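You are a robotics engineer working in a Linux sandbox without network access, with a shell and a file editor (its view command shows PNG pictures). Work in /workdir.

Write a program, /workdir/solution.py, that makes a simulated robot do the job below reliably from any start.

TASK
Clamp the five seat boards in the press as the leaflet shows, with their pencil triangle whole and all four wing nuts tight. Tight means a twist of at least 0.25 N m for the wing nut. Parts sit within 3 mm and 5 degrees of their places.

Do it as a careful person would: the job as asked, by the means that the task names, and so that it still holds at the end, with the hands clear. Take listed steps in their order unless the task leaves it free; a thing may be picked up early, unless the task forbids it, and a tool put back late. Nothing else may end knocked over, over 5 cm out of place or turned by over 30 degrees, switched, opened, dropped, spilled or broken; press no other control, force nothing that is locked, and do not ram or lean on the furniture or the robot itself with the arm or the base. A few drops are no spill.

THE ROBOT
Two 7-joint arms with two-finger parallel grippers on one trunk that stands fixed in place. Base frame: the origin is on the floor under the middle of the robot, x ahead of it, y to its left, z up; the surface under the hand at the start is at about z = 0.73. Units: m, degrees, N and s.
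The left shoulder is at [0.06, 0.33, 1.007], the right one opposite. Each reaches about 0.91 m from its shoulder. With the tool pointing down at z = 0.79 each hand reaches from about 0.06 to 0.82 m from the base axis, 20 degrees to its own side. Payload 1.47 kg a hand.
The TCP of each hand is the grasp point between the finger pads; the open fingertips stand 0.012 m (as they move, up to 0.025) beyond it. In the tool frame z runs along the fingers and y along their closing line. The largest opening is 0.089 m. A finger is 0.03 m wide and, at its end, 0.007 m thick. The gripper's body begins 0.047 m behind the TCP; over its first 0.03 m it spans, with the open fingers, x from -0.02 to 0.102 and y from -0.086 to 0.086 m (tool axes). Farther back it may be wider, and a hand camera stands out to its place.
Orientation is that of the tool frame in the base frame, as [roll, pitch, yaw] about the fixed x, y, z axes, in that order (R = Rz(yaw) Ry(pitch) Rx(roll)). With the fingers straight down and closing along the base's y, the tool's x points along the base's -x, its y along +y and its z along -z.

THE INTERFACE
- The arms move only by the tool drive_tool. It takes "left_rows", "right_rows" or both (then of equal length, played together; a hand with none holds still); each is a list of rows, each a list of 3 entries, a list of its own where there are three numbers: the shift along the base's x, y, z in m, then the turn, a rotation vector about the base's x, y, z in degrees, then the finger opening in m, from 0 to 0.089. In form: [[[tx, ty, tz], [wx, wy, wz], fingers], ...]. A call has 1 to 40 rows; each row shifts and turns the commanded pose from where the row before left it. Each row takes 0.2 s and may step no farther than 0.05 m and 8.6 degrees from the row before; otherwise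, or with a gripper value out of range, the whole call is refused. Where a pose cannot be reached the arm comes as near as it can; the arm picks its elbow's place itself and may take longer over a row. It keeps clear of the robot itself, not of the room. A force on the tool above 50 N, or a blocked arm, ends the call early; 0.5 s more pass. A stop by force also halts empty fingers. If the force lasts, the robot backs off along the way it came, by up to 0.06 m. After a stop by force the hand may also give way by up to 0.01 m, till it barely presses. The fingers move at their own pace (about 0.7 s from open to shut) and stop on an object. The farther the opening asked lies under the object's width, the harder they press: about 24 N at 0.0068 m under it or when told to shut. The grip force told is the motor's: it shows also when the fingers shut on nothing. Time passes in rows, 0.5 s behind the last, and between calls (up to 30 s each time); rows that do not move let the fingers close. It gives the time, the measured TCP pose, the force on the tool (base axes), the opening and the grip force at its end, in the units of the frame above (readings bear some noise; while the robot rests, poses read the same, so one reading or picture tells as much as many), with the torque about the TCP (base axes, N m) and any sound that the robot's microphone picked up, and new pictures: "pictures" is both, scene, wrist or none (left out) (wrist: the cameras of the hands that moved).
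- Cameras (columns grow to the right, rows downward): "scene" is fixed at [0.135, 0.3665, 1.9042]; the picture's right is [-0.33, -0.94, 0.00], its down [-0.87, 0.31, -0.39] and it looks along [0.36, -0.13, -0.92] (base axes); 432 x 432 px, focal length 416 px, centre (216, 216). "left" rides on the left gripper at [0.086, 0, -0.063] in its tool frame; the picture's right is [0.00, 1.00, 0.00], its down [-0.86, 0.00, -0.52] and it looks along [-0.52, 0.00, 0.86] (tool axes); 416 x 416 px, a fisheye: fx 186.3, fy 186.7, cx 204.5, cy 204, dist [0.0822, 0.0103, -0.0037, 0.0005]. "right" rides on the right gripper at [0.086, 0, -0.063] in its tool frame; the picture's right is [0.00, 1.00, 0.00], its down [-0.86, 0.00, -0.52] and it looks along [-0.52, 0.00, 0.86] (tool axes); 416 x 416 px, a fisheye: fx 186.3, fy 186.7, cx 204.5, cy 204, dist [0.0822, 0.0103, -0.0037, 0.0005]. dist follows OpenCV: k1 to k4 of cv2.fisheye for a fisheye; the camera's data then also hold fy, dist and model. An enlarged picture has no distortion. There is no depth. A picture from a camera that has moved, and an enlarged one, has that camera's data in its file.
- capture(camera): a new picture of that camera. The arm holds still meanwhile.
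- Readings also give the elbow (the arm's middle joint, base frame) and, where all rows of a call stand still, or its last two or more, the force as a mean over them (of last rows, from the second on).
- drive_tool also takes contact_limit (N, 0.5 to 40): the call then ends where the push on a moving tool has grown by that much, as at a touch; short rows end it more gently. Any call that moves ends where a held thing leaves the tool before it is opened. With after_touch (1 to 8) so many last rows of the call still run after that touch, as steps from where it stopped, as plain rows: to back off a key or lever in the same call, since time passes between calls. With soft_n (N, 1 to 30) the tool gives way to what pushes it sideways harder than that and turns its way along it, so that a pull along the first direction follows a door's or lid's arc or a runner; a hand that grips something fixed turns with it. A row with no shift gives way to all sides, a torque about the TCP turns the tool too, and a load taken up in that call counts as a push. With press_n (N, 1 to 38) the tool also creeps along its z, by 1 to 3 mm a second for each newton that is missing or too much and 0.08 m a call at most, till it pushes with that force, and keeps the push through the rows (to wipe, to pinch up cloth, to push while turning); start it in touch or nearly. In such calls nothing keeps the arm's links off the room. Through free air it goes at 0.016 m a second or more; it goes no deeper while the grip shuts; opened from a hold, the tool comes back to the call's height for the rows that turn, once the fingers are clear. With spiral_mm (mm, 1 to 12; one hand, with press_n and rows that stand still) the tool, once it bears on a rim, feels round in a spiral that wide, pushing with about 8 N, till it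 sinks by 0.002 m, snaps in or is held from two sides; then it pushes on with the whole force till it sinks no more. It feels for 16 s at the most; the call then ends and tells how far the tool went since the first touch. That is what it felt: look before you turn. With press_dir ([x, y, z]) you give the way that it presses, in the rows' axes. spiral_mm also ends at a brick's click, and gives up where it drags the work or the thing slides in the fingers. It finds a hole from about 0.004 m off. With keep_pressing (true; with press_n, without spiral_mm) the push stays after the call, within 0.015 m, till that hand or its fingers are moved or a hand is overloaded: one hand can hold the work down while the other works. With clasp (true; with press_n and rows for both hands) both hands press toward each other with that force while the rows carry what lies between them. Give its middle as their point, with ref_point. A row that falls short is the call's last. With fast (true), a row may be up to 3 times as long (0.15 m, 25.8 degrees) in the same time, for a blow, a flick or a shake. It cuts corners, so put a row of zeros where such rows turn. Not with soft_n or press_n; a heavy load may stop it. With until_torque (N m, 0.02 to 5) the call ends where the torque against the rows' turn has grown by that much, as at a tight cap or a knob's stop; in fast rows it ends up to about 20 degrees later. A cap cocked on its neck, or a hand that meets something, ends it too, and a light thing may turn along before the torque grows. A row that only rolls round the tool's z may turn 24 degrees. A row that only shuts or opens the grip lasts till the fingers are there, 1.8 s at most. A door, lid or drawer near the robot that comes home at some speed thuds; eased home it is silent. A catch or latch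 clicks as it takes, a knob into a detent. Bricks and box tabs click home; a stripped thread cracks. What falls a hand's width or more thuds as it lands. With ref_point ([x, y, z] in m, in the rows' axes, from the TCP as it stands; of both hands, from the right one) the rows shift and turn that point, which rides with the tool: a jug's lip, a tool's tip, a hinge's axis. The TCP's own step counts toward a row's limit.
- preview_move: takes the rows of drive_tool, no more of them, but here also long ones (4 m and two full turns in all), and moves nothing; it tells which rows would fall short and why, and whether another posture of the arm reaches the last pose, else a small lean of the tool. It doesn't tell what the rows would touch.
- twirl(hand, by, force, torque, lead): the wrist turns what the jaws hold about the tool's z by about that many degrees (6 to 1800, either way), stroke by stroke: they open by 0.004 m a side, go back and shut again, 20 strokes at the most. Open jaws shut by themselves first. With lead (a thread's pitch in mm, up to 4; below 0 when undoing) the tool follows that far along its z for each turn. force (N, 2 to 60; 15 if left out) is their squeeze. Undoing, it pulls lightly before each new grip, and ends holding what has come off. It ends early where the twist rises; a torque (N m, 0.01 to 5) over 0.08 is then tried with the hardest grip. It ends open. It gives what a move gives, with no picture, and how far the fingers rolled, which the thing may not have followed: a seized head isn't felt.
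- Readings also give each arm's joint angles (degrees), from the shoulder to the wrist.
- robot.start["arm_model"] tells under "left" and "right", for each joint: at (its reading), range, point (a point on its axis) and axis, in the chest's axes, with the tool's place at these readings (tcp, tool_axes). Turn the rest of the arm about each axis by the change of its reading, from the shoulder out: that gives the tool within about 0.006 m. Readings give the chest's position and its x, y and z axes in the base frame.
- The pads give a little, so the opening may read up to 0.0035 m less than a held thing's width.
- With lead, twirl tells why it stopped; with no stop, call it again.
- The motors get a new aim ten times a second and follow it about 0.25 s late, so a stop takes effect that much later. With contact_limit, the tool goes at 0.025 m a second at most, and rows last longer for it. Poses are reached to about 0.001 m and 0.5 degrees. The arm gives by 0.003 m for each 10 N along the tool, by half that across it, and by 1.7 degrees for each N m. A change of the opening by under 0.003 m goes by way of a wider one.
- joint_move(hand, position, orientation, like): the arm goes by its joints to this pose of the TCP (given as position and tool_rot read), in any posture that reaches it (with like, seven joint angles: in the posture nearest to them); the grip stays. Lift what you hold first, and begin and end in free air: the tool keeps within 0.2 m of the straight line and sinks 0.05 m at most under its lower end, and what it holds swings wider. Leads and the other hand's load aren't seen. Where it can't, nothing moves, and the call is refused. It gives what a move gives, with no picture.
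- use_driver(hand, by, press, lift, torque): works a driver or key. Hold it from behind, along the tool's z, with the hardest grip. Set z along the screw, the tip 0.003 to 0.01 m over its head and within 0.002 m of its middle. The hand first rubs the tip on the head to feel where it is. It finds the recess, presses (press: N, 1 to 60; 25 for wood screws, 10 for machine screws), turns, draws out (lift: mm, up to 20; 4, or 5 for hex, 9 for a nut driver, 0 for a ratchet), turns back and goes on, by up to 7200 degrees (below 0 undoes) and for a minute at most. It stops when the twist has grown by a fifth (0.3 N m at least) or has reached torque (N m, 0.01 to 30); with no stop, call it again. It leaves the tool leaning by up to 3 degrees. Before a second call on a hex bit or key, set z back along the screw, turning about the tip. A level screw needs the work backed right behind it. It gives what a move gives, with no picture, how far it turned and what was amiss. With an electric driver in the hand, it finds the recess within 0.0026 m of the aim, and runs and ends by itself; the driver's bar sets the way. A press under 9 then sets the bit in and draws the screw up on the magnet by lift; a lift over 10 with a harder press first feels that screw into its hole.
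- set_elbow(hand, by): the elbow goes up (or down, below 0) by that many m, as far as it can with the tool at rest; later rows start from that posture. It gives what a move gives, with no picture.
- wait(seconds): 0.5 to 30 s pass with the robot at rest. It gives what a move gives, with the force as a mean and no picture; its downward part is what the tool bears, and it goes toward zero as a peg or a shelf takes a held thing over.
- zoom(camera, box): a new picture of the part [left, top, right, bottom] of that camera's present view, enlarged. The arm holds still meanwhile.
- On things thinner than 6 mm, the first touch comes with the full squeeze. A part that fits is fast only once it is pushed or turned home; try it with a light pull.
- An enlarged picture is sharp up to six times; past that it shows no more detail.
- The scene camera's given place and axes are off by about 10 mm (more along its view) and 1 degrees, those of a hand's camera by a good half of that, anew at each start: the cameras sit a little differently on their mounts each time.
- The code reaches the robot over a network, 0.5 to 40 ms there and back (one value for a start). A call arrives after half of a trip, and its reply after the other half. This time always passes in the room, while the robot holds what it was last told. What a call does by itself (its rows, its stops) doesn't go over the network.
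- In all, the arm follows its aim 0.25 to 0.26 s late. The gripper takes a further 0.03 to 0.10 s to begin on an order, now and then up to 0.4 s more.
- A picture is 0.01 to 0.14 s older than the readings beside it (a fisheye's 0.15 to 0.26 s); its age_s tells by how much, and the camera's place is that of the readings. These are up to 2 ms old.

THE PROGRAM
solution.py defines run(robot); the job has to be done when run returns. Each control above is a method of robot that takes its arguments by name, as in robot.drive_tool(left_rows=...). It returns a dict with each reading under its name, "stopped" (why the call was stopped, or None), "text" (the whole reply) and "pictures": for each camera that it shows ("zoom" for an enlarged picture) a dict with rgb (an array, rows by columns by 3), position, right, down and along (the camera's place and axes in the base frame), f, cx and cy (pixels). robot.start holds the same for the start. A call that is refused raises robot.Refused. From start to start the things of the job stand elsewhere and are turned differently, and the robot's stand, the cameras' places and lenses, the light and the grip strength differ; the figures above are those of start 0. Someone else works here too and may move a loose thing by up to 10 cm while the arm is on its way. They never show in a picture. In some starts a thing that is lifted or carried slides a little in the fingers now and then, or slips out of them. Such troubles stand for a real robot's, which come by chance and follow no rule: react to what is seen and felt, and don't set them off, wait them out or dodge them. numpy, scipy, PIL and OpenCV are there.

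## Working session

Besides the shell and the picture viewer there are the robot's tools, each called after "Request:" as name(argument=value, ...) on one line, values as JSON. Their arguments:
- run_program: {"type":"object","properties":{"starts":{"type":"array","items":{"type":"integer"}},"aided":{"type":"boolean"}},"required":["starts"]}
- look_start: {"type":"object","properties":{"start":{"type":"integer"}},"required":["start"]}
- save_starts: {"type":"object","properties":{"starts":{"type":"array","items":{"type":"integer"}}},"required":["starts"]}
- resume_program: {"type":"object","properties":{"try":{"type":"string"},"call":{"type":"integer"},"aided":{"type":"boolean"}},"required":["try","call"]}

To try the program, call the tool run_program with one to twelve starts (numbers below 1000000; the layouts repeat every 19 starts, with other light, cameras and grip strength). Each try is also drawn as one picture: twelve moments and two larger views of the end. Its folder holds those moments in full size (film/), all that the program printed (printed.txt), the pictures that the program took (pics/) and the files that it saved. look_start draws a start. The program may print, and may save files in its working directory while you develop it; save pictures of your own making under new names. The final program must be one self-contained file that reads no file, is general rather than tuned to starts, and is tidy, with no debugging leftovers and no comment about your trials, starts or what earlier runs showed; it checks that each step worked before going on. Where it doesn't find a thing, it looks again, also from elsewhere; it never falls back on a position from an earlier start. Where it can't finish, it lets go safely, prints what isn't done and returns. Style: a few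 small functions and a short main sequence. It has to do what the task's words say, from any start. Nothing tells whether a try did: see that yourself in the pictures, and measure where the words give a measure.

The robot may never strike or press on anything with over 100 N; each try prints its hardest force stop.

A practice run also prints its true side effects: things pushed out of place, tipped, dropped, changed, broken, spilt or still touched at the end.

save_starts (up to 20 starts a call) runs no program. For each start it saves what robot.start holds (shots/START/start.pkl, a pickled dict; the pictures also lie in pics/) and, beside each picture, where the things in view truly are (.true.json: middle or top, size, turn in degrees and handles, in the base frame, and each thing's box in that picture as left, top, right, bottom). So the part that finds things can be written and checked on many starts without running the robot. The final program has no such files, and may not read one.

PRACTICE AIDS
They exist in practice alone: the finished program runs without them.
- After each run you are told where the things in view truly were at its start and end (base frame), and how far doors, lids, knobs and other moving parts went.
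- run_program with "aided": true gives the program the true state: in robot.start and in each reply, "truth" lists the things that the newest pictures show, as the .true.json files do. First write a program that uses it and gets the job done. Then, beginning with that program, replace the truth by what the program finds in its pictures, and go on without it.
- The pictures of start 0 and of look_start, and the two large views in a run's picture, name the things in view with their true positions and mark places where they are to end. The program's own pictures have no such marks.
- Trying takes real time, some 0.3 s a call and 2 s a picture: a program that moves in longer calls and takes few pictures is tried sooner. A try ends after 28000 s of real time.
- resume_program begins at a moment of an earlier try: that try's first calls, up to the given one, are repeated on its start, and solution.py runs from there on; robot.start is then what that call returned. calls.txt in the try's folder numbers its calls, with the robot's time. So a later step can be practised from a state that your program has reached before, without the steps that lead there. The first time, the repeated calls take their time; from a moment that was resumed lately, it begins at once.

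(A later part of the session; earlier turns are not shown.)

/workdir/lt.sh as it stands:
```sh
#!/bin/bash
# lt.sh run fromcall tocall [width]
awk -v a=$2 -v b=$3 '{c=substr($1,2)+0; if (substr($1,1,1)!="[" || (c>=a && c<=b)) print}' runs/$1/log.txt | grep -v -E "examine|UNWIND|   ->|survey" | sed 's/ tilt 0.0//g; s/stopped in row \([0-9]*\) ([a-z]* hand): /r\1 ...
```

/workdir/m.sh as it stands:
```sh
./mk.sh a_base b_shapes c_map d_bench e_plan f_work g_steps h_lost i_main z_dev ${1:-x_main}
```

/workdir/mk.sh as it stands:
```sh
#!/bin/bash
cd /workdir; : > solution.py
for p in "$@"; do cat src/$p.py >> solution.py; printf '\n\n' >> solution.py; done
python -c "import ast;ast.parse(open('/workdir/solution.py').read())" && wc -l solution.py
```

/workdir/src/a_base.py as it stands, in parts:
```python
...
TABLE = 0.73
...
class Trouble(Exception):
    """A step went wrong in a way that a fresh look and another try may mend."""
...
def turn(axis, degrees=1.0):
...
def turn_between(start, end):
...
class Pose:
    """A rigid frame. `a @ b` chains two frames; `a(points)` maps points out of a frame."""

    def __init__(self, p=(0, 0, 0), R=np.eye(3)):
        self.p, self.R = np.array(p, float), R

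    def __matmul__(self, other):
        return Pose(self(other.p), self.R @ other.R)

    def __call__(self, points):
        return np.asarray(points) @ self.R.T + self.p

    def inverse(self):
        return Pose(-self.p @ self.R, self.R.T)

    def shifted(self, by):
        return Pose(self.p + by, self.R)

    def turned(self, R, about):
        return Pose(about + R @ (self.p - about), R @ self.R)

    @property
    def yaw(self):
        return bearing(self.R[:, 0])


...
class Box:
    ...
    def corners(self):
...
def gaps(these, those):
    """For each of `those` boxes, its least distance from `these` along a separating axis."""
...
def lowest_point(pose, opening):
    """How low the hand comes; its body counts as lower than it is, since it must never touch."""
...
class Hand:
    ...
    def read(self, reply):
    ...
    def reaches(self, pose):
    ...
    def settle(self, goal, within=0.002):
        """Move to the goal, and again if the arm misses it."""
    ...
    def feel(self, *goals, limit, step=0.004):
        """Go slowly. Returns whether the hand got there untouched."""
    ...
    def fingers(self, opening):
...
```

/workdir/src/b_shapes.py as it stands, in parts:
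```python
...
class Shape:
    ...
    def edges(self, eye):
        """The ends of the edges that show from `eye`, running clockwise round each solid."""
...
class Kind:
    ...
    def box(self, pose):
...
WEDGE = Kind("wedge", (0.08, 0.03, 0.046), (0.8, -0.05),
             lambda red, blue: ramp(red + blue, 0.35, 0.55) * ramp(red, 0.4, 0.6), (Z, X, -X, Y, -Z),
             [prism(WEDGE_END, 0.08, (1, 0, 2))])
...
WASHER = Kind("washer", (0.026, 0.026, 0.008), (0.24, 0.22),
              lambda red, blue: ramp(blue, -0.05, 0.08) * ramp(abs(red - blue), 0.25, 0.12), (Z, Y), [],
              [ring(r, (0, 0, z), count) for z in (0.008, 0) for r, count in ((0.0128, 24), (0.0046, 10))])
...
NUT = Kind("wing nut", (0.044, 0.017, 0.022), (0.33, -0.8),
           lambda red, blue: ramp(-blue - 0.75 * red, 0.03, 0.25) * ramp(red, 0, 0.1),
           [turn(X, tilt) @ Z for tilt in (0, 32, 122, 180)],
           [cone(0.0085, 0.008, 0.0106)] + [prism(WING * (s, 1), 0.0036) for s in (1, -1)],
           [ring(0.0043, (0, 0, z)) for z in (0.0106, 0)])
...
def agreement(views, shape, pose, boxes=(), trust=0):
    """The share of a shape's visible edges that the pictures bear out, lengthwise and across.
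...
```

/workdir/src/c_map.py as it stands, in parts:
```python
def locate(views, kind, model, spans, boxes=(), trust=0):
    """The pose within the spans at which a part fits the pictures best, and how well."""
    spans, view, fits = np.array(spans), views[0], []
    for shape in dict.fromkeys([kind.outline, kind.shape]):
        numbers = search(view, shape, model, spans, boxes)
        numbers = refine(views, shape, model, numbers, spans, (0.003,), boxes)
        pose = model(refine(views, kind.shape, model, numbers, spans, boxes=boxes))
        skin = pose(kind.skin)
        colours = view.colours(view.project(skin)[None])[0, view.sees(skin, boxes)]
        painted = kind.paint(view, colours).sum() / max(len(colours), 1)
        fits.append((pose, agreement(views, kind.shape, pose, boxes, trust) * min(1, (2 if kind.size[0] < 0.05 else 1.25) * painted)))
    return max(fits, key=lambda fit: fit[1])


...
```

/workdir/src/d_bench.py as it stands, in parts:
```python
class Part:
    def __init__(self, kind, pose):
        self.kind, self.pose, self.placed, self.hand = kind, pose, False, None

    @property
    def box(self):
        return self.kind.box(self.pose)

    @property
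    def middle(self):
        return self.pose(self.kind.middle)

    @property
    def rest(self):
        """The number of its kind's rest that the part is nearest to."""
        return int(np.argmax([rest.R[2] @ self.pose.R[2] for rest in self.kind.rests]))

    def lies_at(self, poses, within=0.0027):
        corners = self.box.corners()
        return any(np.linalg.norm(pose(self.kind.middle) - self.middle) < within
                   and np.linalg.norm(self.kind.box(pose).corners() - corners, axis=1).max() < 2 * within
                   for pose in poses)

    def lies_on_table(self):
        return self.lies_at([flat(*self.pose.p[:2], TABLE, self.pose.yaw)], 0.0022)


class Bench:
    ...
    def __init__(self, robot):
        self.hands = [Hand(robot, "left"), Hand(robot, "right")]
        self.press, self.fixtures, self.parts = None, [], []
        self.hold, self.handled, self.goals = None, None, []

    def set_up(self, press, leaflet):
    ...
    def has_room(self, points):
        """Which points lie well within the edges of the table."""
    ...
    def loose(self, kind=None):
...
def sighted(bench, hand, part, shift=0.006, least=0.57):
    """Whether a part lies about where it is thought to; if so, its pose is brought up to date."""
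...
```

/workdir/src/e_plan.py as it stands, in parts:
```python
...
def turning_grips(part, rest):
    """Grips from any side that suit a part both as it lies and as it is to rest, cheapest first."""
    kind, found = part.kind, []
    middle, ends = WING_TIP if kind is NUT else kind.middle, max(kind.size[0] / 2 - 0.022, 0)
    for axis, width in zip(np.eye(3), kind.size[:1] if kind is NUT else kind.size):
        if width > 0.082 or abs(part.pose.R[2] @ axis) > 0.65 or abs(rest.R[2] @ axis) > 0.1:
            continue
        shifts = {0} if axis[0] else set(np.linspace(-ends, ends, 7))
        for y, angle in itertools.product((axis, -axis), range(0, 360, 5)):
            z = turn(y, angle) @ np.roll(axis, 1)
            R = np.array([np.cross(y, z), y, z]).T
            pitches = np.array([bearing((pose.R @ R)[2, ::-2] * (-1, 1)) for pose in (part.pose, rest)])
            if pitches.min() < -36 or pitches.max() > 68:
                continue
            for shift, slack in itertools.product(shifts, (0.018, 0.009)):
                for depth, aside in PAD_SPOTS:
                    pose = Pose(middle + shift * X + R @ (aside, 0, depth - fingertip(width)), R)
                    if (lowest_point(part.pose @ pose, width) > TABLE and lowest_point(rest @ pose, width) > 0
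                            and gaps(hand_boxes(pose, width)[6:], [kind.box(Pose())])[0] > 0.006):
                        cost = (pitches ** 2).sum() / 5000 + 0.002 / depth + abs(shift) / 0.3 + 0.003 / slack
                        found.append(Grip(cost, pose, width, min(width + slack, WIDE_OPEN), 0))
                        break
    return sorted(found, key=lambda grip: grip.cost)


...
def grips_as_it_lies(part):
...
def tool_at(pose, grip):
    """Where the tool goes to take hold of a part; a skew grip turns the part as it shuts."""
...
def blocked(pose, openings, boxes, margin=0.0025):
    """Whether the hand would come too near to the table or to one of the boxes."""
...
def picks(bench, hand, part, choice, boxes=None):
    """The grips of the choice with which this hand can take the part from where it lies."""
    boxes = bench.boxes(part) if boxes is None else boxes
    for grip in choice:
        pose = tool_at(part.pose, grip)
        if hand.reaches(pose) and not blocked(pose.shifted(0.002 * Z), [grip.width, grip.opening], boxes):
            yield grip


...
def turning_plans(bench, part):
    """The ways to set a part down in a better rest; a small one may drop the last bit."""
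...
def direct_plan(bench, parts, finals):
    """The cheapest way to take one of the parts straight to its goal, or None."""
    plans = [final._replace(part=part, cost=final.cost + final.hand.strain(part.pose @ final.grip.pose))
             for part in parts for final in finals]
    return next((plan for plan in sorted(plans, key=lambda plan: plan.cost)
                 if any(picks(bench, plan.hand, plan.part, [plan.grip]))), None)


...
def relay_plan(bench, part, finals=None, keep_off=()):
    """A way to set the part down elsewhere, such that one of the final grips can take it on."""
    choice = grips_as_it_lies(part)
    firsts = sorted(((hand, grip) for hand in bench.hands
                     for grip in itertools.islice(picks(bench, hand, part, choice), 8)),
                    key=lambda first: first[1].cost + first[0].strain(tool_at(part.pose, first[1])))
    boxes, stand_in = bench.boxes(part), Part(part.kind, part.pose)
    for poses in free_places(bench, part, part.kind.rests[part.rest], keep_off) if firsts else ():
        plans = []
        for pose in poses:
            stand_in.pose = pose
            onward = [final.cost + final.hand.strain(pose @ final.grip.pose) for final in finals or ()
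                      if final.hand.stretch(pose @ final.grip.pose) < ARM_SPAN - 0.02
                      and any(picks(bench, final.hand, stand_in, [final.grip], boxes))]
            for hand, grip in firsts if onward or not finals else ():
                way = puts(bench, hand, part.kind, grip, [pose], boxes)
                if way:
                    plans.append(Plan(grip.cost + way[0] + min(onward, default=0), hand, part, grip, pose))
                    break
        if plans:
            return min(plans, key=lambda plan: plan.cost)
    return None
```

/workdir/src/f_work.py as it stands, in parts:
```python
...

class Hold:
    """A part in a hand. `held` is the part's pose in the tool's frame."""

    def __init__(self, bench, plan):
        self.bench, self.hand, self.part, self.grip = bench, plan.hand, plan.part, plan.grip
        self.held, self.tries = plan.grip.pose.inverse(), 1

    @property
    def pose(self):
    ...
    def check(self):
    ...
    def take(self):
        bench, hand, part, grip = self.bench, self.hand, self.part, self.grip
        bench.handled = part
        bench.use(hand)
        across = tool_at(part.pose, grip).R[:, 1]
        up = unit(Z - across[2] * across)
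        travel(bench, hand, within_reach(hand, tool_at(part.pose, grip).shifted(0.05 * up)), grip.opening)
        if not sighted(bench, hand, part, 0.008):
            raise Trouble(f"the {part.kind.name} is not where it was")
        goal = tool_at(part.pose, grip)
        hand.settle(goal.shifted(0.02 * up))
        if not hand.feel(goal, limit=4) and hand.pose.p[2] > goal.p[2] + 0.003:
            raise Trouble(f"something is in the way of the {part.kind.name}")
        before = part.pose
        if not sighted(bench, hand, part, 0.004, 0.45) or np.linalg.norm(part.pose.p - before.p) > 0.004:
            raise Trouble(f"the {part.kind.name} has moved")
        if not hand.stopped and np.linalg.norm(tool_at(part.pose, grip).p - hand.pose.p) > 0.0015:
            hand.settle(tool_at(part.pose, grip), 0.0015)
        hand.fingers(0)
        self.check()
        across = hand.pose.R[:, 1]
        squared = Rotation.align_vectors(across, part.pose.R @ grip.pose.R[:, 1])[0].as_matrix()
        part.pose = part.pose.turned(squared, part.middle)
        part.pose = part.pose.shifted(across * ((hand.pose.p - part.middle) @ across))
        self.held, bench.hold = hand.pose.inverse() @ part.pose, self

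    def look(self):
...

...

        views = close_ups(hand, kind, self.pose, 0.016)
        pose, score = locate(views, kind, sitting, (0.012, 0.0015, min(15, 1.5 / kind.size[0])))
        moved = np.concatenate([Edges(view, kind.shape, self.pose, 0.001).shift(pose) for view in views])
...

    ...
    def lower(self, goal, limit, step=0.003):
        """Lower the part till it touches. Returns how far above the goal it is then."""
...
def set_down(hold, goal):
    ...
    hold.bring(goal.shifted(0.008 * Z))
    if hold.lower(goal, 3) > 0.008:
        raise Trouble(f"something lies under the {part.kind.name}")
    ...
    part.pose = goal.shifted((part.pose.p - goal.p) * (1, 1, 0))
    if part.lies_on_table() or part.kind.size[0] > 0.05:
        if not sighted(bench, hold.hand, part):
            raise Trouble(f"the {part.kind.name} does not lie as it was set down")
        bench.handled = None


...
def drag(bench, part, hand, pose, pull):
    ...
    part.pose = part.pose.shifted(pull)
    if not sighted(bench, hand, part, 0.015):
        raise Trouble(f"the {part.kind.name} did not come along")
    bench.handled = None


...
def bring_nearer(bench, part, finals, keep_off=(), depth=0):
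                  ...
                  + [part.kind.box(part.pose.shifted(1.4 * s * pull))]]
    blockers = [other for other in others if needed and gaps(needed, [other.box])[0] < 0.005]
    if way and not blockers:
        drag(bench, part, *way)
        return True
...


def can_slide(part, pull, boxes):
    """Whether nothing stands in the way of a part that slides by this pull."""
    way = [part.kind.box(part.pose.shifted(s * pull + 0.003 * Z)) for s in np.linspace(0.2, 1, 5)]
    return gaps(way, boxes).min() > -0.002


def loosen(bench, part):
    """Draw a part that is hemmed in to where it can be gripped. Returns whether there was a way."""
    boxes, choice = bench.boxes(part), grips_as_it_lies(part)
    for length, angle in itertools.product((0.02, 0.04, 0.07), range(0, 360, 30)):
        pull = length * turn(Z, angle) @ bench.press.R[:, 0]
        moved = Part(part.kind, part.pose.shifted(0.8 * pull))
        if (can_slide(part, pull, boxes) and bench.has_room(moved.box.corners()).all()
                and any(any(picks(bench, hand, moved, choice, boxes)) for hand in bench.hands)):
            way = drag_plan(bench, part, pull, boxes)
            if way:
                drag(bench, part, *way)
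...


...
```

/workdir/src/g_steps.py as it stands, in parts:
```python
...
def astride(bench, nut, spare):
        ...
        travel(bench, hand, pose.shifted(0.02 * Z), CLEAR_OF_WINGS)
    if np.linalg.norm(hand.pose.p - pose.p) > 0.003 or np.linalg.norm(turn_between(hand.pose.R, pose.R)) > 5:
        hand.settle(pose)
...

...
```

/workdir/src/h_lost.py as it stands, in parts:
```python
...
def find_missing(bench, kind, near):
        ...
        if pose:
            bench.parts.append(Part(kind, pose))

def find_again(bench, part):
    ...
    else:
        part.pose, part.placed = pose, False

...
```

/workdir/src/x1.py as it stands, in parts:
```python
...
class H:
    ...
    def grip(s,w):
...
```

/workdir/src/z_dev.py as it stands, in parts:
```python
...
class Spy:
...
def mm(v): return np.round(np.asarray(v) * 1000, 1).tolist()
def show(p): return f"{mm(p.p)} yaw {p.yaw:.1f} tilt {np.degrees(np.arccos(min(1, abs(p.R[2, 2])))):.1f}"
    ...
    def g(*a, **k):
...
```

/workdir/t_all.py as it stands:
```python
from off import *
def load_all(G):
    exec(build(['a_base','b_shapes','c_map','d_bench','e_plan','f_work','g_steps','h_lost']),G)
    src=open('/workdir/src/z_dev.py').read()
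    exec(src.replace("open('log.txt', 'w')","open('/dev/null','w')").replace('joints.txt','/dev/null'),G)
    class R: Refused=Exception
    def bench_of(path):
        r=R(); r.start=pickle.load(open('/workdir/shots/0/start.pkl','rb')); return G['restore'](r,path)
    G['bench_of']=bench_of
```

```bash
cd /workdir && ./lt.sh 022_start1001 770 947 | head -50; python fitm.py 022_start1003:195 022_start1002:484 022_start1002:504 022_start1002:564 022_start1001:893 022_start1001:876 022_start1001:805 0.6
```

```text
[770] sighted True wedge 0.95 [835,-109,771] yaw -178.1 tilt 88.9
[772]    touch [0,-0,-2] [0.6 0.2 0]
[773]    dragged [-16,0,-2] [3.3 0.9 8. ]
[775] sighted True wedge 1.00 [817,-109,771] yaw -178.3 tilt 88.9
[775] DRAG wedge [817,-109,771] yaw -178.3 tilt 88.9 [20,0,0] 32.0
[777] sighted True wedge 1.00 [817,-109,771] yaw -177.9 tilt 88.9
[779]    stop: r8 touch
[779]    touch [-0,-0,-2] [ 0.1 -1.1  1]
[780]    dragged [20,0,-2] [-2.4 -0.5  6]
[782] sighted True wedge 1.00 [837,-108,771] yaw -178.3 tilt 88.9
[782] RELAY bar right pitch 0 at [55,0,38] open 0.048 skew 0 from [648,-93,730] yaw 1.0 [300,80,730] yaw 90.0
[785] sighted True bar 0.77 [642,-87,730] yaw 1.8
[788] sighted True bar 0.89 [640,-87,730] yaw 1.8
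[791] FORCED DROP [466,-159,753] yaw 79.3 tilt 2.2
[791] TROUBLE the right hand was stopped: LEFT (forced) @ .. put_right bring_nearer <genexpr> bring_nearer relay set_down bring travel move
[793]    stop: r3 LEFT
[803] HUNT bar [466,-159,750] 0.81 0.99 [490,-134,770] yaw -137.5 tilt 7.7
[803] DRAG wedge [837,-108,771] yaw -178.3 tilt 88.9 [-20,-0,0] 32.0
[805] sighted False wedge 0.00 [839,-110,771] yaw -177.1 tilt 88.9
[805] TROUBLE the wedge is not where it was @ .. put_right bring_nearer loosen drag
[816] HUNT wedge [836,-85,750] 0.26 0.67 [721,7,759] yaw 91.4 tilt 66.6
[825] sighted True wing nut 0.84 [553,-218,730] yaw 163.0
[826] sighted True washer 1.00 [423,-236,730] yaw -14.5
[827] sighted True wing nut 0.85 [438,-128,730] yaw 90.0
[828] sighted True washer 1.00 [569,-296,730] yaw -14.5
[829] RELAY bar right pitch 0 at [-55,0,38] open 0.048 skew 0 from [490,-130,744] yaw -137.5 tilt 7.7 [300,40,730] yaw -90.0
[832] sighted True bar 0.93 [488,-131,744] yaw -137.5 tilt 7.7
[836] sighted True bar 0.77 [487,-131,744] yaw -137.6 tilt 7.7
[839]    in hand 1.0 [-0,1,-5] [ 0.    0.08 -0.  ] moved 1.1 bar 1.00 [299,41,752] yaw -90.1 tilt 0.2
[841]    lowered [0,1,-1] [ 1.   0.9 -0]
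[845] sighted True bar 1.00 [300,41,730] yaw -90.2
[849] sighted False wing nut 0.10 [867,-97,730] yaw 79.9
[850] sighted False washer 0.09 [747,-239,730] yaw -14.6
[861] sighted True wing nut 0.86 [553,-218,730] yaw 163.1
[862] sighted True washer 1.00 [423,-236,730] yaw -14.5
[863] sighted True wing nut 0.79 [437,-128,730] yaw 90.2
[864] sighted True washer 1.00 [568,-296,730] yaw -14.5
[867] sighted True wing nut 0.72 [659,-247,730] yaw 119.2
[868] sighted True wing nut 0.80 [875,-109,730] yaw 34.2
[873] sighted True board 5 1.00 [644,73,752] yaw 0.1
[873] STEP 5 wedge
[873] TAKE wedge right pitch 0 at [0,0,52] open 0.048 skew 0 from [620,-82,730] yaw 65.3 [645,36,752] yaw 0.0
[876] sighted False wedge 0.25 [619,-83,730] yaw 57.3
[876] TROUBLE the wedge is not where it was @ assemble lay put_in fetch take
[888] HUNT wedge [620,-82,750] 0.69 0.98 [603,-119,771] yaw 67.2 tilt 89.8
[888] TURN wedge right pitch 60 at [10,0,29] open 0.048 skew 0 from [603,-119,771] yaw 67.2 tilt 89.8 [420,320,730] yaw 180.0
[890] sighted True wedge 0.72 [601,-118,771] yaw 64.6 tilt 89.8
[893] sighted True wedge 0.89 [595,-115,771] yaw 56.3 tilt 89.8
[893] TROUBLE the wedge has moved @ .. put_right relay take
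[905] HUNT wedge [608,-96,750] 0.69 0.96 [603,-119,771] yaw -25.9 tilt 90.0
```

View /workdir/m.png

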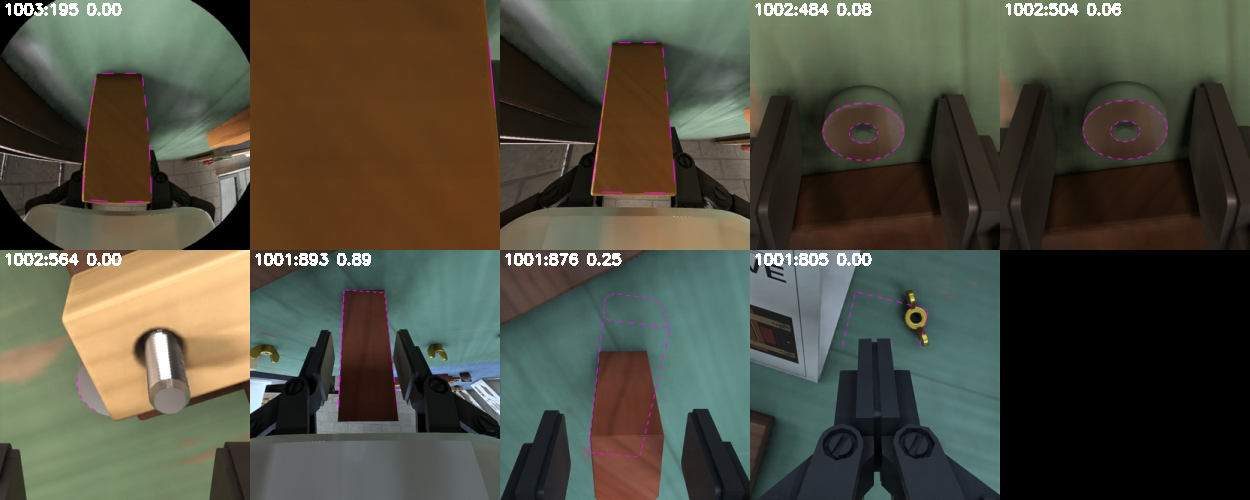

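```bash
cd /workdir && ls runs/022_start1001/pics | awk -F_ '$1+0>=780 && $1+0<=806' | grep png | tr '\n' ' '; grep -E "^(78[3-9]|79[0-4]) " runs/022_start1001/joints.txt | cut -c1-90; cat > t_dbg.py <<'EOF'
from t_all import *
load_all(globals())
b=bench_of('runs/022_start1001/state/t594.pkl')
part=b.loose(WEDGE)[0]; part.pose=part.pose.shifted(-0.15*X)
print(show(part.pose),part.rest, part.pose.R.round(2))
F=turning_plans(b,part); print([(f.hand.name,round(f.cost,2),mm(f.grip.pose.p),f.grip.width) for f in F])
c=grips_as_it_lies(part); print(len(c))
for h in b.hands:
    P=list(picks(b,h,part,c)); print(h.name,len(P),[(round(g.cost,2),g.width,mm(g.pose.p)) for g in P[:4]])
print(relay_plan(b,part,F), relay_plan(b,part,None) is not None)
EOF
python t_dbg.py | sed 's/np.float64//g'
```

```text
783_zoom.png 785_zoom.png 790_zoom.png 795_zoom.png 800_zoom.png 802_zoom.png 783 right [0.7038, -0.0919, 0.8184] [-179.8, -0.2, 1.2] [17.5, 53.4, 4.9, 61.8, -4.3, 64.7
786 right [0.6986, -0.0839, 0.7877] [179.8, 0.1, 1.6] [18.3, 55.5, 4.8, 63.1, -4.7, 61.7, 
787 right [0.6963, -0.0864, 0.7687] [179.8, 0.0, 1.6] [18.2, 56.2, 4.7, 65.0, -4.8, 59.0, 
789 right [0.6965, -0.0867, 0.7691] [179.9, -0.1, 1.8] [18.0, 56.1, 4.8, 65.3, -4.7, 58.8,
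790 right [0.4775, -0.1047, 0.7902] [-179.0, 2.2, 79.5] [7.9, 19.7, 21.1, 124.9, -12.7, 39
791 right [0.4778, -0.1036, 0.7904] [-179.2, 2.0, 79.3] [8.0, 19.6, 21.1, 125.0, -12.7, 39
792 right [0.4827, -0.0898, 0.7959] [179.8, 0.7, 82.6] [8.0, 19.8, 22.1, 124.1, -12.9, 38.
793 right [0.4786, -0.0763, 0.8358] [179.6, -0.2, 85.8] [7.0, 15.3, 25.0, 122.9, -9.5, 43.
794 right [0.4789, -0.0769, 0.8605] [179.8, -0.1, 85.7] [6.3, 12.6, 25.7, 121.6, -7.5, 47.
[602.7, -119.4, 771.6] yaw 179.7 tilt 88.9 3 [[-1.    0.01  0.  ]
 [ 0.   -0.02  1.  ]
 [ 0.01  1.    0.02]]
[('left', (1.18), [0.0, 1.7, 25.4], (0.08)), ('right', (1.36), [0.0, 1.7, 25.4], (0.08)), ('left', (1.6), [0.0, 2.4, 24.7], (0.08)), ('right', (1.59), [0.0, 2.4, 24.7], (0.08))]
670
left 364 [((0.33), (0.046), [0.0, 11.0, 23.0]), ((0.33), (0.046), [-0.0, 11.0, 23.0]), ((0.33), (0.08), [0.0, 3.0, 23.0]), ((0.33), (0.08), [0.0, 3.0, 23.0])]
right 380 [((0.33), (0.046), [-0.0, 11.0, 23.0]), ((0.33), (0.08), [0.0, 3.0, 23.0]), ((0.33), (0.08), [0.0, 3.0, 23.0]), ((0.34), (0.08), [0.0, 3.0, 23.3])]
None True
```

```bash
cd /workdir && cat > sub.py <<'EOF'
def sub(f,a,b,n=1):
    f='/workdir/src/'+f+'.py'; s=open(f).read(); assert s.count(a)>=1,(f,a); assert n==0 or s.count(a)==n,(f,a,s.count(a)); open(f,'w').write(s.replace(a,b))
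EOF
python - <<'EOF'
from sub import sub
# washers mirror their surroundings
sub('c_map','''        fits.append((pose, agreement(views, kind.shape, pose, boxes, trust) * min(1, (2 if kind.size[0] < 0.05 else 1.25) * painted)))
''','''        painted = 1 if trust and kind is WASHER else painted * (2 if kind.size[0] < 0.05 else 1.25)
        fits.append((pose, agreement(views, kind.shape, pose, boxes, trust) * min(1, painted)))
''')
sub('c_map','''    """The pose within the spans at which a part fits the pictures best, and how well."""''',
'''    """The pose within the spans at which a part fits the pictures best, and how well.
    With trust, a washer may have any colour, as it mirrors what is near."""''')
sub('f_work','(0.012, 0.0015, min(15, 1.5 / kind.size[0])))','(0.012, 0.0015, min(15, 1.5 / kind.size[0])), trust=1)')
sub('d_bench','''class Part:
    def __init__(self, kind, pose):
        self.kind, self.pose, self.placed, self.hand = kind, pose, False, None
''','''class Part:
    """A part as it is known. `certain` tells that it has just been looked at from three sides."""

    def __init__(self, kind, pose, certain=False):
        self.kind, self.pose, self.certain = kind, pose, certain
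        self.placed, self.hand = False, None
''')
sub('d_bench','''        self.hold, self.handled, self.goals = None, None, []
''','''        self.hold, self.handled, self.goals, self.failed_grips = None, None, [], []
''')
sub('h_lost','bench.parts.append(Part(kind, pose))','bench.parts.append(Part(kind, pose, True))')
sub('h_lost','part.pose, part.placed = pose, False','part.pose, part.placed, part.certain = pose, False, True')
sub('e_plan','''    kind, found = part.kind, []
''','''    kind, found = part.kind, []
    floor = part.pose(kind.edges[:, :2])[..., 2].min()
''')
sub('e_plan','lowest_point(part.pose @ pose, width) > TABLE and','lowest_point(part.pose @ pose, width) > floor and')
sub('e_plan','''        if hand.reaches(pose) and not blocked(pose.shifted(0.002 * Z), [grip.width, grip.opening], boxes):
            yield grip
''','''        if (hand.reaches(pose) and not any(pose.is_near(failed, 0.008, 20) for failed in bench.failed_grips)
                and not blocked(pose.shifted(0.002 * Z), [grip.width, grip.opening], boxes)):
            yield grip


def can_slide(part, pull, boxes):
    """Whether nothing stands in the way of a part that moves by this pull."""
    way = [part.kind.box(part.pose.shifted(s * pull + 0.003 * Z)) for s in np.linspace(0.2, 1, 5)]
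    return (gaps(way, boxes) > np.minimum(gaps([part.box], boxes), 0) - 0.002).all()


def way_out(bench, part):
    """The least pull aside after which a part can be lifted, or None if it is buried."""
    boxes = bench.boxes(part)
    pulls = [length * turn(Z, angle) @ X for length in (0.01, 0.02) for angle in range(0, 360, 45)]
    return next((pull for pull in [0 * X] + pulls if can_slide(part, pull, boxes)
                 and can_slide(Part(part.kind, part.pose.shifted(pull)), 0.05 * Z, boxes)), None)
''')
sub('f_work','''def can_slide(part, pull, boxes):
    """Whether nothing stands in the way of a part that slides by this pull."""
    way = [part.kind.box(part.pose.shifted(s * pull + 0.003 * Z)) for s in np.linspace(0.2, 1, 5)]
    return gaps(way, boxes).min() > -0.002


''','')
sub('a_base','''    @property
    def yaw(self):''','''    def is_near(self, other, distance, degrees):
        return (np.linalg.norm(self.p - other.p) < distance
                and np.linalg.norm(turn_between(self.R, other.R)) < degrees)

    @property
    def yaw(self):''')
sub('g_steps','if np.linalg.norm(hand.pose.p - pose.p) > 0.003 or np.linalg.norm(turn_between(hand.pose.R, pose.R)) > 5:','if not hand.pose.is_near(pose, 0.003, 5):')
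sub('e_plan','''             for part in parts for final in finals]''','''             for part in parts if way_out(bench, part) is not None for final in finals]''')
sub('e_plan','''    choice = grips_as_it_lies(part)
    firsts''','''    choice = [] if way_out(bench, part) is None else grips_as_it_lies(part)
    firsts''')
sub('f_work','''        if not sighted(bench, hand, part, 0.008):
            raise Trouble(f"the {part.kind.name} is not where it was")
        goal = tool_at(part.pose, grip)
        hand.settle(goal.shifted(0.02 * up))
        if not hand.feel(goal, limit=4) and hand.pose.p[2] > goal.p[2] + 0.003:
            raise Trouble(f"something is in the way of the {part.kind.name}")
        before = part.pose
        if not sighted(bench, hand, part, 0.004, 0.45) or np.linalg.norm(part.pose.p - before.p) > 0.004:
            raise Trouble(f"the {part.kind.name} has moved")
        if not hand.stopped and np.linalg.norm(tool_at(part.pose, grip).p - hand.pose.p) > 0.0015:
            hand.settle(tool_at(part.pose, grip), 0.0015)
        hand.fingers(0)
        self.check()
''','''        still_there(bench, hand, part, 0.008, 0.57, 0.02)
        goal = tool_at(part.pose, grip)
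        bench.failed_grips.append(goal)
        hand.settle(goal.shifted(0.02 * up))
        if not hand.feel(goal, limit=4) and hand.pose.p[2] > goal.p[2] + 0.003:
            raise Trouble(f"something is in the way of the {part.kind.name}")
        still_there(bench, hand, part, 0.004, 0.45, 0.004)
        if not hand.stopped and np.linalg.norm(tool_at(part.pose, grip).p - hand.pose.p) > 0.0015:
            hand.settle(tool_at(part.pose, grip), 0.0015)
        hand.fingers(0)
        self.check()
        bench.failed_grips.pop()
        pull = way_out(bench, part)
''')
sub('f_work','''        self.held, bench.hold = hand.pose.inverse() @ part.pose, self
''','''        self.held, bench.hold, part.certain = hand.pose.inverse() @ part.pose, self, False
        if pull is not None and pull.any():
            hand.feel(hand.pose.shifted(pull + 0.002 * Z), limit=8)
''')
sub('f_work','''class Hold:''','''def still_there(bench, hand, part, shift, least, most):
    """Look at a part once more on the way to it, in case it has been moved."""
    before = part.pose
    if part.rest or not sighted(bench, hand, part, shift, least) or not part.pose.is_near(before, most, 180):
        part.pose = before
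        if not part.certain:
            raise Trouble(f"the {part.kind.name} is not where it was")


def leave(bench, hand, part, shift):
    """See that a part lies where it was left. One that is not upright stays in doubt."""
    if part.lies_on_table():
        if not sighted(bench, hand, part, shift):
            raise Trouble(f"the {part.kind.name} does not lie as it was left")
        bench.handled = None


class Hold:''')
sub('f_work','''    if hold.lower(goal, 3) > 0.008:''','''    if hold.lower(goal.shifted(-0.004 * Z), 3) > 0.012:''')
sub('f_work','''    if part.lies_on_table() or part.kind.size[0] > 0.05:
        if not sighted(bench, hold.hand, part):
            raise Trouble(f"the {part.kind.name} does not lie as it was set down")
        bench.handled = None
''','''    leave(bench, hold.hand, part, 0.006)
''')
sub('f_work','''    if not sighted(bench, hand, part, 0.008):
        raise Trouble(f"the {part.kind.name} is not where it was")
    pose = pose.shifted(part.pose.p - before.p)''','''    still_there(bench, hand, part, 0.008, 0.57, 0.02)
    pose, part.certain = pose.shifted(part.pose.p - before.p), False''')
sub('f_work','''    if not sighted(bench, hand, part, 0.015):
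        raise Trouble(f"the {part.kind.name} did not come along")
    bench.handled = None
''','''    leave(bench, hand, part, 0.015)
''')
sub('f_work','''    blockers = [other for other in others if needed and gaps(needed, [other.box])[0] < 0.005]
''','''    blockers = [other for other in others if needed and gaps(needed, [other.box])[0] < 0.005
                or not can_slide(part, 0.05 * Z, [other.box])]
''')
sub('f_work','''    boxes, choice = bench.boxes(part), grips_as_it_lies(part)
    for length''','''    boxes, choice = bench.boxes(part), grips_as_it_lies(part)

    def free(lying):
        return any(any(picks(bench, hand, lying, choice, boxes)) for hand in bench.hands)

    if free(part) and way_out(bench, part) is not None:
        return False
    for length''')
sub('f_work','''        if (can_slide(part, pull, boxes) and bench.has_room(moved.box.corners()).all()
                and any(any(picks(bench, hand, moved, choice, boxes)) for hand in bench.hands)):
''','''        if can_slide(part, pull, boxes) and bench.has_room(moved.box.corners()).all() and free(moved):
''')
EOF
./m.sh; python t_dbg.py | sed 's/np.float64//g' | tail -1 | cut -c1-100; ./lt.sh 022_start1000 100 1037 | grep -E "TROUBLE|HUNT|TURN|RELAY|DRAG|False" | cut -c1-130
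```

```text
2133 solution.py
Plan(cost=(2.4108726093297417), hand=<__main__.Hand object at 0x7fdf21d62e90>, part=<__main__.Part o
[152] sighted False washer 0.52 [423,-391,730] yaw -14.5
[160] sighted False bar 0.52 [574,-129,730] yaw 1.0
[196] RELAY board 2 left pitch 40 at [5,-0,36] open 0.054 skew 0 from [871,561,730] yaw -138.4 [380,240,730] yaw -90.0
[205] TROUBLE the left hand was stopped: r15 LEFT
[217] HUNT board 2 [766,485,750] 0.76 0.95 [810,510,730] yaw -104.2 tilt 1.7
[225] RELAY board 2 left pitch 32 at [18,-0,36] open 0.054 skew 0 from [809,510,730] yaw -104.2 [380,240,730] yaw -90.0
[313] TROUBLE the left hand was stopped: LEFT (forced) @ assemble lay_board put_in into_tray bring travel move
[325] HUNT board 4 [485,257,750] 0.7 1.0 [487,276,758] yaw -84.8 tilt 45.9
[325] RELAY bar right pitch 0 at [-55,0,38] open 0.048 skew 0 from [458,149,730] yaw 94.7 [300,240,730] yaw -90.0
[348] DRAG board 4 [472,275,744] yaw -84.8 tilt 45.9 [-49,6,0] 0.0
[355] sighted False board 4 0.40 [470,273,744] yaw -84.8 tilt 45.9
[355] TROUBLE the board 4 is not where it was @ .. put_right bring_nearer drag
[367] HUNT board 4 [479,276,751] 0.8 0.95 [473,275,750] yaw -84.7 tilt 0.3
[463] TROUBLE the left hand was stopped: LEFT (forced) @ assemble lay put_in over_stud bring travel move
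[477] HUNT bar [763,-18,750] 0.72 0.91 [761,-47,770] yaw 128.1 tilt 85.8
[477] RELAY bar left pitch 0 at [8,14,13] open 0.044 skew 0 from [761,-47,770] yaw 128.1 tilt 85.8 [447,160,745] yaw 90.0 tilt 90.
[498] TURN bar left pitch 0 at [9,21,13] open 0.044 skew 0 from [448,156,745] yaw 90.1 tilt 90.0 [420,307,899] yaw -90.0 tilt 90.0
[519] TURN bar left pitch -25 at [2,0,30] open 0.048 skew 0 from [419,307,899] yaw -89.8 tilt 90.0 [580,400,730] yaw 0.0
[531] TROUBLE the left hand was stopped: LEFT (forced) @ .. put_right relay set_down bring travel move
[543] HUNT bar [466,481,750] 0.83 1.0 [457,465,757] yaw -79.6 tilt 5.6
[620] RELAY washer right pitch 0 at [0,0,26] open 0.044 skew 0 from [421,-392,730] yaw 14.3 [420,-0,730] yaw 30.0
[629] TROUBLE the right hand was stopped: LEFT (forced) @ assemble lay put_in fetch <genexpr> bring_nearer relay set_down bring tr
[641] HUNT washer [387,-40,750] 0.81 0.91 [384,-55,739] yaw -148.4 tilt 2.2
[645] sighted False wing nut 0.54 [450,-62,730] yaw 30.5
[673] RELAY washer right pitch 16 at [2,0,29] open 0.044 skew 0 from [787,-64,730] yaw -14.5 [460,80,730] yaw 30.0
[684] TROUBLE the right hand was stopped: LEFT (forced) @ assemble lay put_in fetch <genexpr> bring_nearer relay set_down bring tr
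[696] HUNT washer [506,-47,750] 0.81 0.98 [524,-66,731] yaw 66.0 tilt 1.1
[728] TROUBLE the left hand was stopped: LEFT (forced) @ assemble screw_on start_nut bring travel move
[739] HUNT wing nut [720,298,750] 0.57 0.86 [683,408,742] yaw 19.2 tilt 57.9
[739] TURN wing nut left pitch -60 at [0,-23,13] open 0.062 skew 0 from [683,408,742] yaw 19.2 tilt 57.9 [465,400,734] yaw 90.0 ti
[761] HUNT wing nut [458,400,750] 0.54 0.71 [466,400,730] yaw 90.6 tilt 0.5
[773] TROUBLE the left hand was stopped: LEFT (forced) @ assemble screw_on start_nut bring travel move
[785] HUNT wing nut [529,357,750] 0.58 0.73 [510,348,730] yaw 27.9 tilt 0.9
```

```bash
cd /workdir && python - <<'EOF'
from sub import sub
sub('h_lost','''        fallen = [part for part in bench.loose() if not (part.lies_on_table() or part.lies_at(bench.goals))]
''','''        for part in bench.loose():
            part.placed = part.kind is not NUT and part.lies_at(bench.goals)
        fallen = [part for part in bench.loose() if not (part.lies_on_table() or part.lies_at(bench.goals))]
''')
sub('x_main',"print('T', sum(p.placed for p in bench.parts), str(e).replace('the ', '')[-32:], end='; ')",
"print('T', sum(p.placed for p in bench.parts), 'F' if 'forced' in str(e) else 'SLIP' if 'left the tool' in str(e) else str(e).replace('the ', '')[:36], end='; ')")
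EOF
./m.sh
```

```text
2135 solution.py
```

Request:
run_program(starts=[1002,1003,1004,1005], aided=true)

```text
start 1002: the program ran to its end; ended at 1744 s after 894 calls; force stops 0; side effects: none; picture: runs/023_start1002/film.png
truly, at the start (base frame, m): seat board middle [0.664, 0.48, 0.74], turned 2.0 degrees; seat board middle [0.9, 0.493, 0.74], turned -123.0 degrees; seat board middle [0.317, 0.432, 0.74], turned -37.0 degrees; seat board middle [0.733, 0.472, 0.74], turned 180.0 degrees; seat board middle [0.539, 0.484, 0.74], turned 30.0 degrees; wedge block middle [0.662, -0.416, 0.753], turned 81.0 degrees; clamping bar middle [0.587, -0.081, 0.743], turned 6.0 degrees; clamping bar middle [0.405, -0.169, 0.743], turned 180.0 degrees; thick washer middle [0.774, -0.35, 0.734], turned -91.0 degrees; thick washer middle [0.864, -0.121, 0.734], turned -43.0 degrees; thick washer middle [0.48, 0.044, 0.734], turned -162.0 degrees; thick washer middle [0.767, -0.28, 0.734], turned -42.0 degrees; wing nut middle [0.395, -0.333, 0.741], turned -122.0 degrees; wing nut middle [0.644, -0.202, 0.741], turned 25.0 degrees; wing nut middle [0.804, -0.128, 0.741], turned -166.0 degrees; wing nut middle [0.516, -0.243, 0.741], turned 167.0 degrees
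truly, at the end (base frame, m): seat board middle [0.645, 0.248, 0.762], turned -90.0 degrees; seat board middle [0.644, 0.206, 0.762], turned -90.0 degrees; seat board middle [0.644, 0.162, 0.762], turned -90.0 degrees; seat board middle [0.644, 0.116, 0.762], turned -90.0 degrees; seat board middle [0.644, 0.074, 0.762], turned -90.0 degrees; wedge block middle [0.644, 0.036, 0.775], turned 90.0 degrees; clamping bar middle [0.57, 0.147, 0.785], turned 90.0 degrees; clamping bar middle [0.721, 0.147, 0.785], turned 90.0 degrees; thick washer middle [0.571, 0.3, 0.802], turned -158.0 degrees; thick washer middle [0.57, -0.005, 0.802], turned -33.0 degrees; thick washer middle [0.72, 0.298, 0.802], turned -113.0 degrees; thick washer middle [0.72, -0.005, 0.802], turned -18.0 degrees; wing nut middle [0.57, 0.299, 0.817], turned 159.0 degrees; wing nut middle [0.72, -0.005, 0.816], turned -6.0 degrees; wing nut middle [0.57, -0.005, 0.816], turned 165.0 degrees; wing nut middle [0.72, 0.299, 0.817], turned 176.0 degrees
T 5 F; T 10 F; T 10 F; T 10 F; T 10 F; T 10 F; T 11 F; done 1736.5

start 1003: the program ran to its end; ended at 4772 s after 2247 calls; force stops 0; side effects: press nut3 on the floor; picture: runs/023_start1003/film.png
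truly, at the start (base frame, m): seat board middle [0.453, 0.482, 0.74], turned -147.0 degrees; seat board middle [0.819, 0.497, 0.74], turned -170.0 degrees; seat board middle [0.403, 0.228, 0.74], turned -169.0 degrees; seat board middle [0.73, 0.458, 0.74], turned -171.0 degrees; seat board middle [0.601, 0.473, 0.74], turned 10.0 degrees; wedge block middle [0.901, -0.128, 0.753], turned 47.0 degrees; clamping bar middle [0.668, -0.092, 0.743], turned -2.0 degrees; clamping bar middle [0.657, -0.147, 0.743], turned 0.0 degrees; thick washer middle [0.318, -0.046, 0.734], turned -71.0 degrees; thick washer middle [0.643, -0.341, 0.734], turned 56.0 degrees; thick washer middle [0.813, -0.318, 0.734], turned -175.0 degrees; thick washer middle [0.72, -0.228, 0.734], turned 7.0 degrees; wing nut middle [0.423, 0.032, 0.741], turned 123.0 degrees; wing nut middle [0.739, -0.352, 0.741], turned -165.0 degrees; wing nut middle [0.558, -0.21, 0.741], turned -118.0 degrees; wing nut middle [0.324, -0.151, 0.741], turned 125.0 degrees
truly, at the end (base frame, m): seat board middle [0.645, 0.248, 0.762], turned -90.0 degrees; seat board middle [0.645, 0.206, 0.762], turned -90.0 degrees; seat board middle [0.645, 0.162, 0.762], turned -90.0 degrees; seat board middle [0.645, 0.116, 0.762], turned -90.0 degrees; seat board middle [0.645, 0.074, 0.762], turned -90.0 degrees; wedge block middle [0.645, 0.037, 0.775], turned -90.0 degrees; clamping bar middle [0.72, 0.146, 0.785], turned -90.0 degrees; clamping bar middle [0.57, 0.147, 0.785], turned 90.0 degrees; thick washer middle [0.72, 0.299, 0.802], turned -28.0 degrees; thick washer middle [0.571, -0.005, 0.802], turned -168.0 degrees; thick washer middle [0.57, 0.298, 0.802], turned 66.0 degrees; wing nut middle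 [0.72, 0.299, 0.817], turned -54.0 degrees; wing nut middle [0.72, -0.005, 0.817], turned -25.0 degrees; wing nut middle [0.57, 0.299, 0.817], turned -55.0 degrees; back post middle [0.533, -0.623, 0.744], turned -90.0 degrees; polish tin middle [0.475, 0.987, 0.74], turned -80.0 degrees
T 0 F; T 4 board 5 is not in fingers; T 5 something is in way of wedge; T 5 something is in way of wedge; T 5 F; T 7 F; T 7 bar is not in fingers; T 10 F; T 11 F; T 12 SLIP; T 12 F; T 12 F; solution.py:1394: RuntimeWarning: invalid value encountered in arccos
  log('DRAG', part.kind.name, show(part.pose), mm(pull), np.degrees(np.arccos(-pose.R[2, 2])).round())
T 15 no wing nut is found; T 15 no wing nut is found; T 15 no wing nut is found; ERR RuntimeError('dev cap')

start 1004: the program ran to its end; ended at 1940 s after 1008 calls; force stops 0; side effects: none; picture: runs/023_start1004/film.png
truly, at the start (base frame, m): seat board middle [0.658, 0.413, 0.74], turned -4.0 degrees; seat board middle [0.915, 0.436, 0.74], turned -13.0 degrees; seat board middle [0.398, 0.242, 0.74], turned -101.0 degrees; seat board middle [0.765, 0.434, 0.74], turned 166.0 degrees; seat board middle [0.532, 0.433, 0.74], turned 12.0 degrees; wedge block middle [0.921, -0.284, 0.753], turned 135.0 degrees; clamping bar middle [0.669, -0.187, 0.743], turned 1.0 degrees; clamping bar middle [0.644, -0.254, 0.743], turned -1.0 degrees; thick washer middle [0.477, -0.077, 0.734], turned -158.0 degrees; thick washer middle [0.827, -0.425, 0.734], turned -112.0 degrees; thick washer middle [0.41, -0.014, 0.734], turned 67.0 degrees; thick washer middle [0.332, -0.182, 0.734], turned -156.0 degrees; wing nut middle [0.41, -0.124, 0.741], turned 108.0 degrees; wing nut middle [0.688, -0.354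, 0.741], turned 106.0 degrees; wing nut middle [0.478, -0.381, 0.741], turned -148.0 degrees; wing nut middle [0.581, -0.31, 0.741], turned 57.0 degrees
truly, at the end (base frame, m): seat board middle [0.645, 0.148, 0.762], turned -90.0 degrees; seat board middle [0.644, 0.106, 0.762], turned -90.0 degrees; seat board middle [0.644, 0.062, 0.762], turned -90.0 degrees; seat board middle [0.645, 0.016, 0.762], turned -90.0 degrees; seat board middle [0.645, -0.026, 0.762], turned -90.0 degrees; wedge block middle [0.647, -0.063, 0.775], turned 90.0 degrees; clamping bar middle [0.719, 0.046, 0.785], turned -90.0 degrees; clamping bar middle [0.57, 0.047, 0.785], turned 90.0 degrees; thick washer middle [0.72, -0.104, 0.802], turned -174.0 degrees; thick washer middle [0.57, -0.104, 0.802], turned -73.0 degrees; thick washer middle [0.72, 0.199, 0.802], turned 103.0 degrees; thick washer middle [0.569, 0.199, 0.802], turned -111.0 degrees; wing nut middle [0.72, 0.199, 0.817], turned 174.0 degrees; wing nut middle [0.57, -0.105, 0.816], turned -29.0 degrees; wing nut middle [0.72, -0.105, 0.816], turned 150.0 degrees; wing nut middle [0.57, 0.199, 0.817], turned 157.0 degrees
T 0 F; T 0 F; T 1 F; T 4 F; T 11 washer is not where it was; T 11 F; T 14 F; T 14 F; done 1933.6

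start 1005: the program ran to its end; ended at 748 s after 501 calls; force stops 0; side effects: none; picture: runs/023_start1005/film.png
truly, at the start (base frame, m): seat board middle [0.661, 0.385, 0.74], turned -2.0 degrees; seat board middle [0.844, 0.394, 0.74], turned -169.0 degrees; seat board middle [0.399, 0.181, 0.74], turned -17.0 degrees; seat board middle [0.75, 0.351, 0.74], turned -180.0 degrees; seat board middle [0.568, 0.406, 0.74], turned -13.0 degrees; wedge block middle [0.392, -0.301, 0.753], turned 57.0 degrees; clamping bar middle [0.657, -0.181, 0.743], turned 0.0 degrees; clamping bar middle [0.772, -0.471, 0.743], turned 5.0 degrees; thick washer middle [0.552, -0.477, 0.734], turned 100.0 degrees; thick washer middle [0.642, -0.268, 0.734], turned -132.0 degrees; thick washer middle [0.712, -0.313, 0.734], turned 147.0 degrees; thick washer middle [0.713, -0.233, 0.734], turned -81.0 degrees; wing nut middle [0.446, -0.024, 0.741], turned 105.0 degrees; wing nut middle [0.749, -0.381, 0.741], turned -8.0 degrees; wing nut middle [0.457, -0.224, 0.741], turned 102.0 degrees; wing nut middle [0.549, -0.368, 0.741], turned -6.0 degrees
truly, at the end (base frame, m): seat board middle [0.646, 0.148, 0.762], turned -90.0 degrees; seat board middle [0.644, 0.106, 0.762], turned -90.0 degrees; seat board middle [0.646, 0.062, 0.762], turned -90.0 degrees; seat board middle [0.644, 0.016, 0.762], turned -90.0 degrees; seat board middle [0.644, -0.026, 0.762], turned -90.0 degrees; wedge block middle [0.645, -0.064, 0.775], turned 90.0 degrees; clamping bar middle [0.657, -0.181, 0.743], turned 0.0 degrees; clamping bar middle [0.818, -0.043, 0.758], turned 95.0 degrees; thick washer middle [0.552, -0.477, 0.734], turned 100.0 degrees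; thick washer middle [0.642, -0.268, 0.734], turned -132.0 degrees; thick washer middle [0.712, -0.313, 0.734], turned 147.0 degrees; thick washer middle [0.713, -0.233, 0.734], turned -81.0 degrees; wing nut middle [0.446, -0.024, 0.741], turned 105.0 degrees; wing nut middle [0.749, -0.381, 0.741], turned -8.0 degrees; wing nut middle [0.457, -0.224, 0.741], turned 102.0 degrees; wing nut middle [0.549, -0.368, 0.741], turned -6.0 degrees
T 0 board 1 is not where it was; T 0 F; T 1 board 1 does not slide home; T 3 F; T 6 F; T 6 bar cannot be taken from where it li; T 6 bar cannot be taken from where it li; T 6 bar cannot be taken from where it li; T 6 bar cannot be taken from where it li; T 6 bar cannot be taken from where it li; T 6 bar cannot be taken from where it li; Not finished: the bar cannot be taken from where it lies.
Not yet in place: bar, bar, washer, washer, washer, washer, wing nut, wing nut, wing nut, wing nut. The wing nuts are not yet tight.
```

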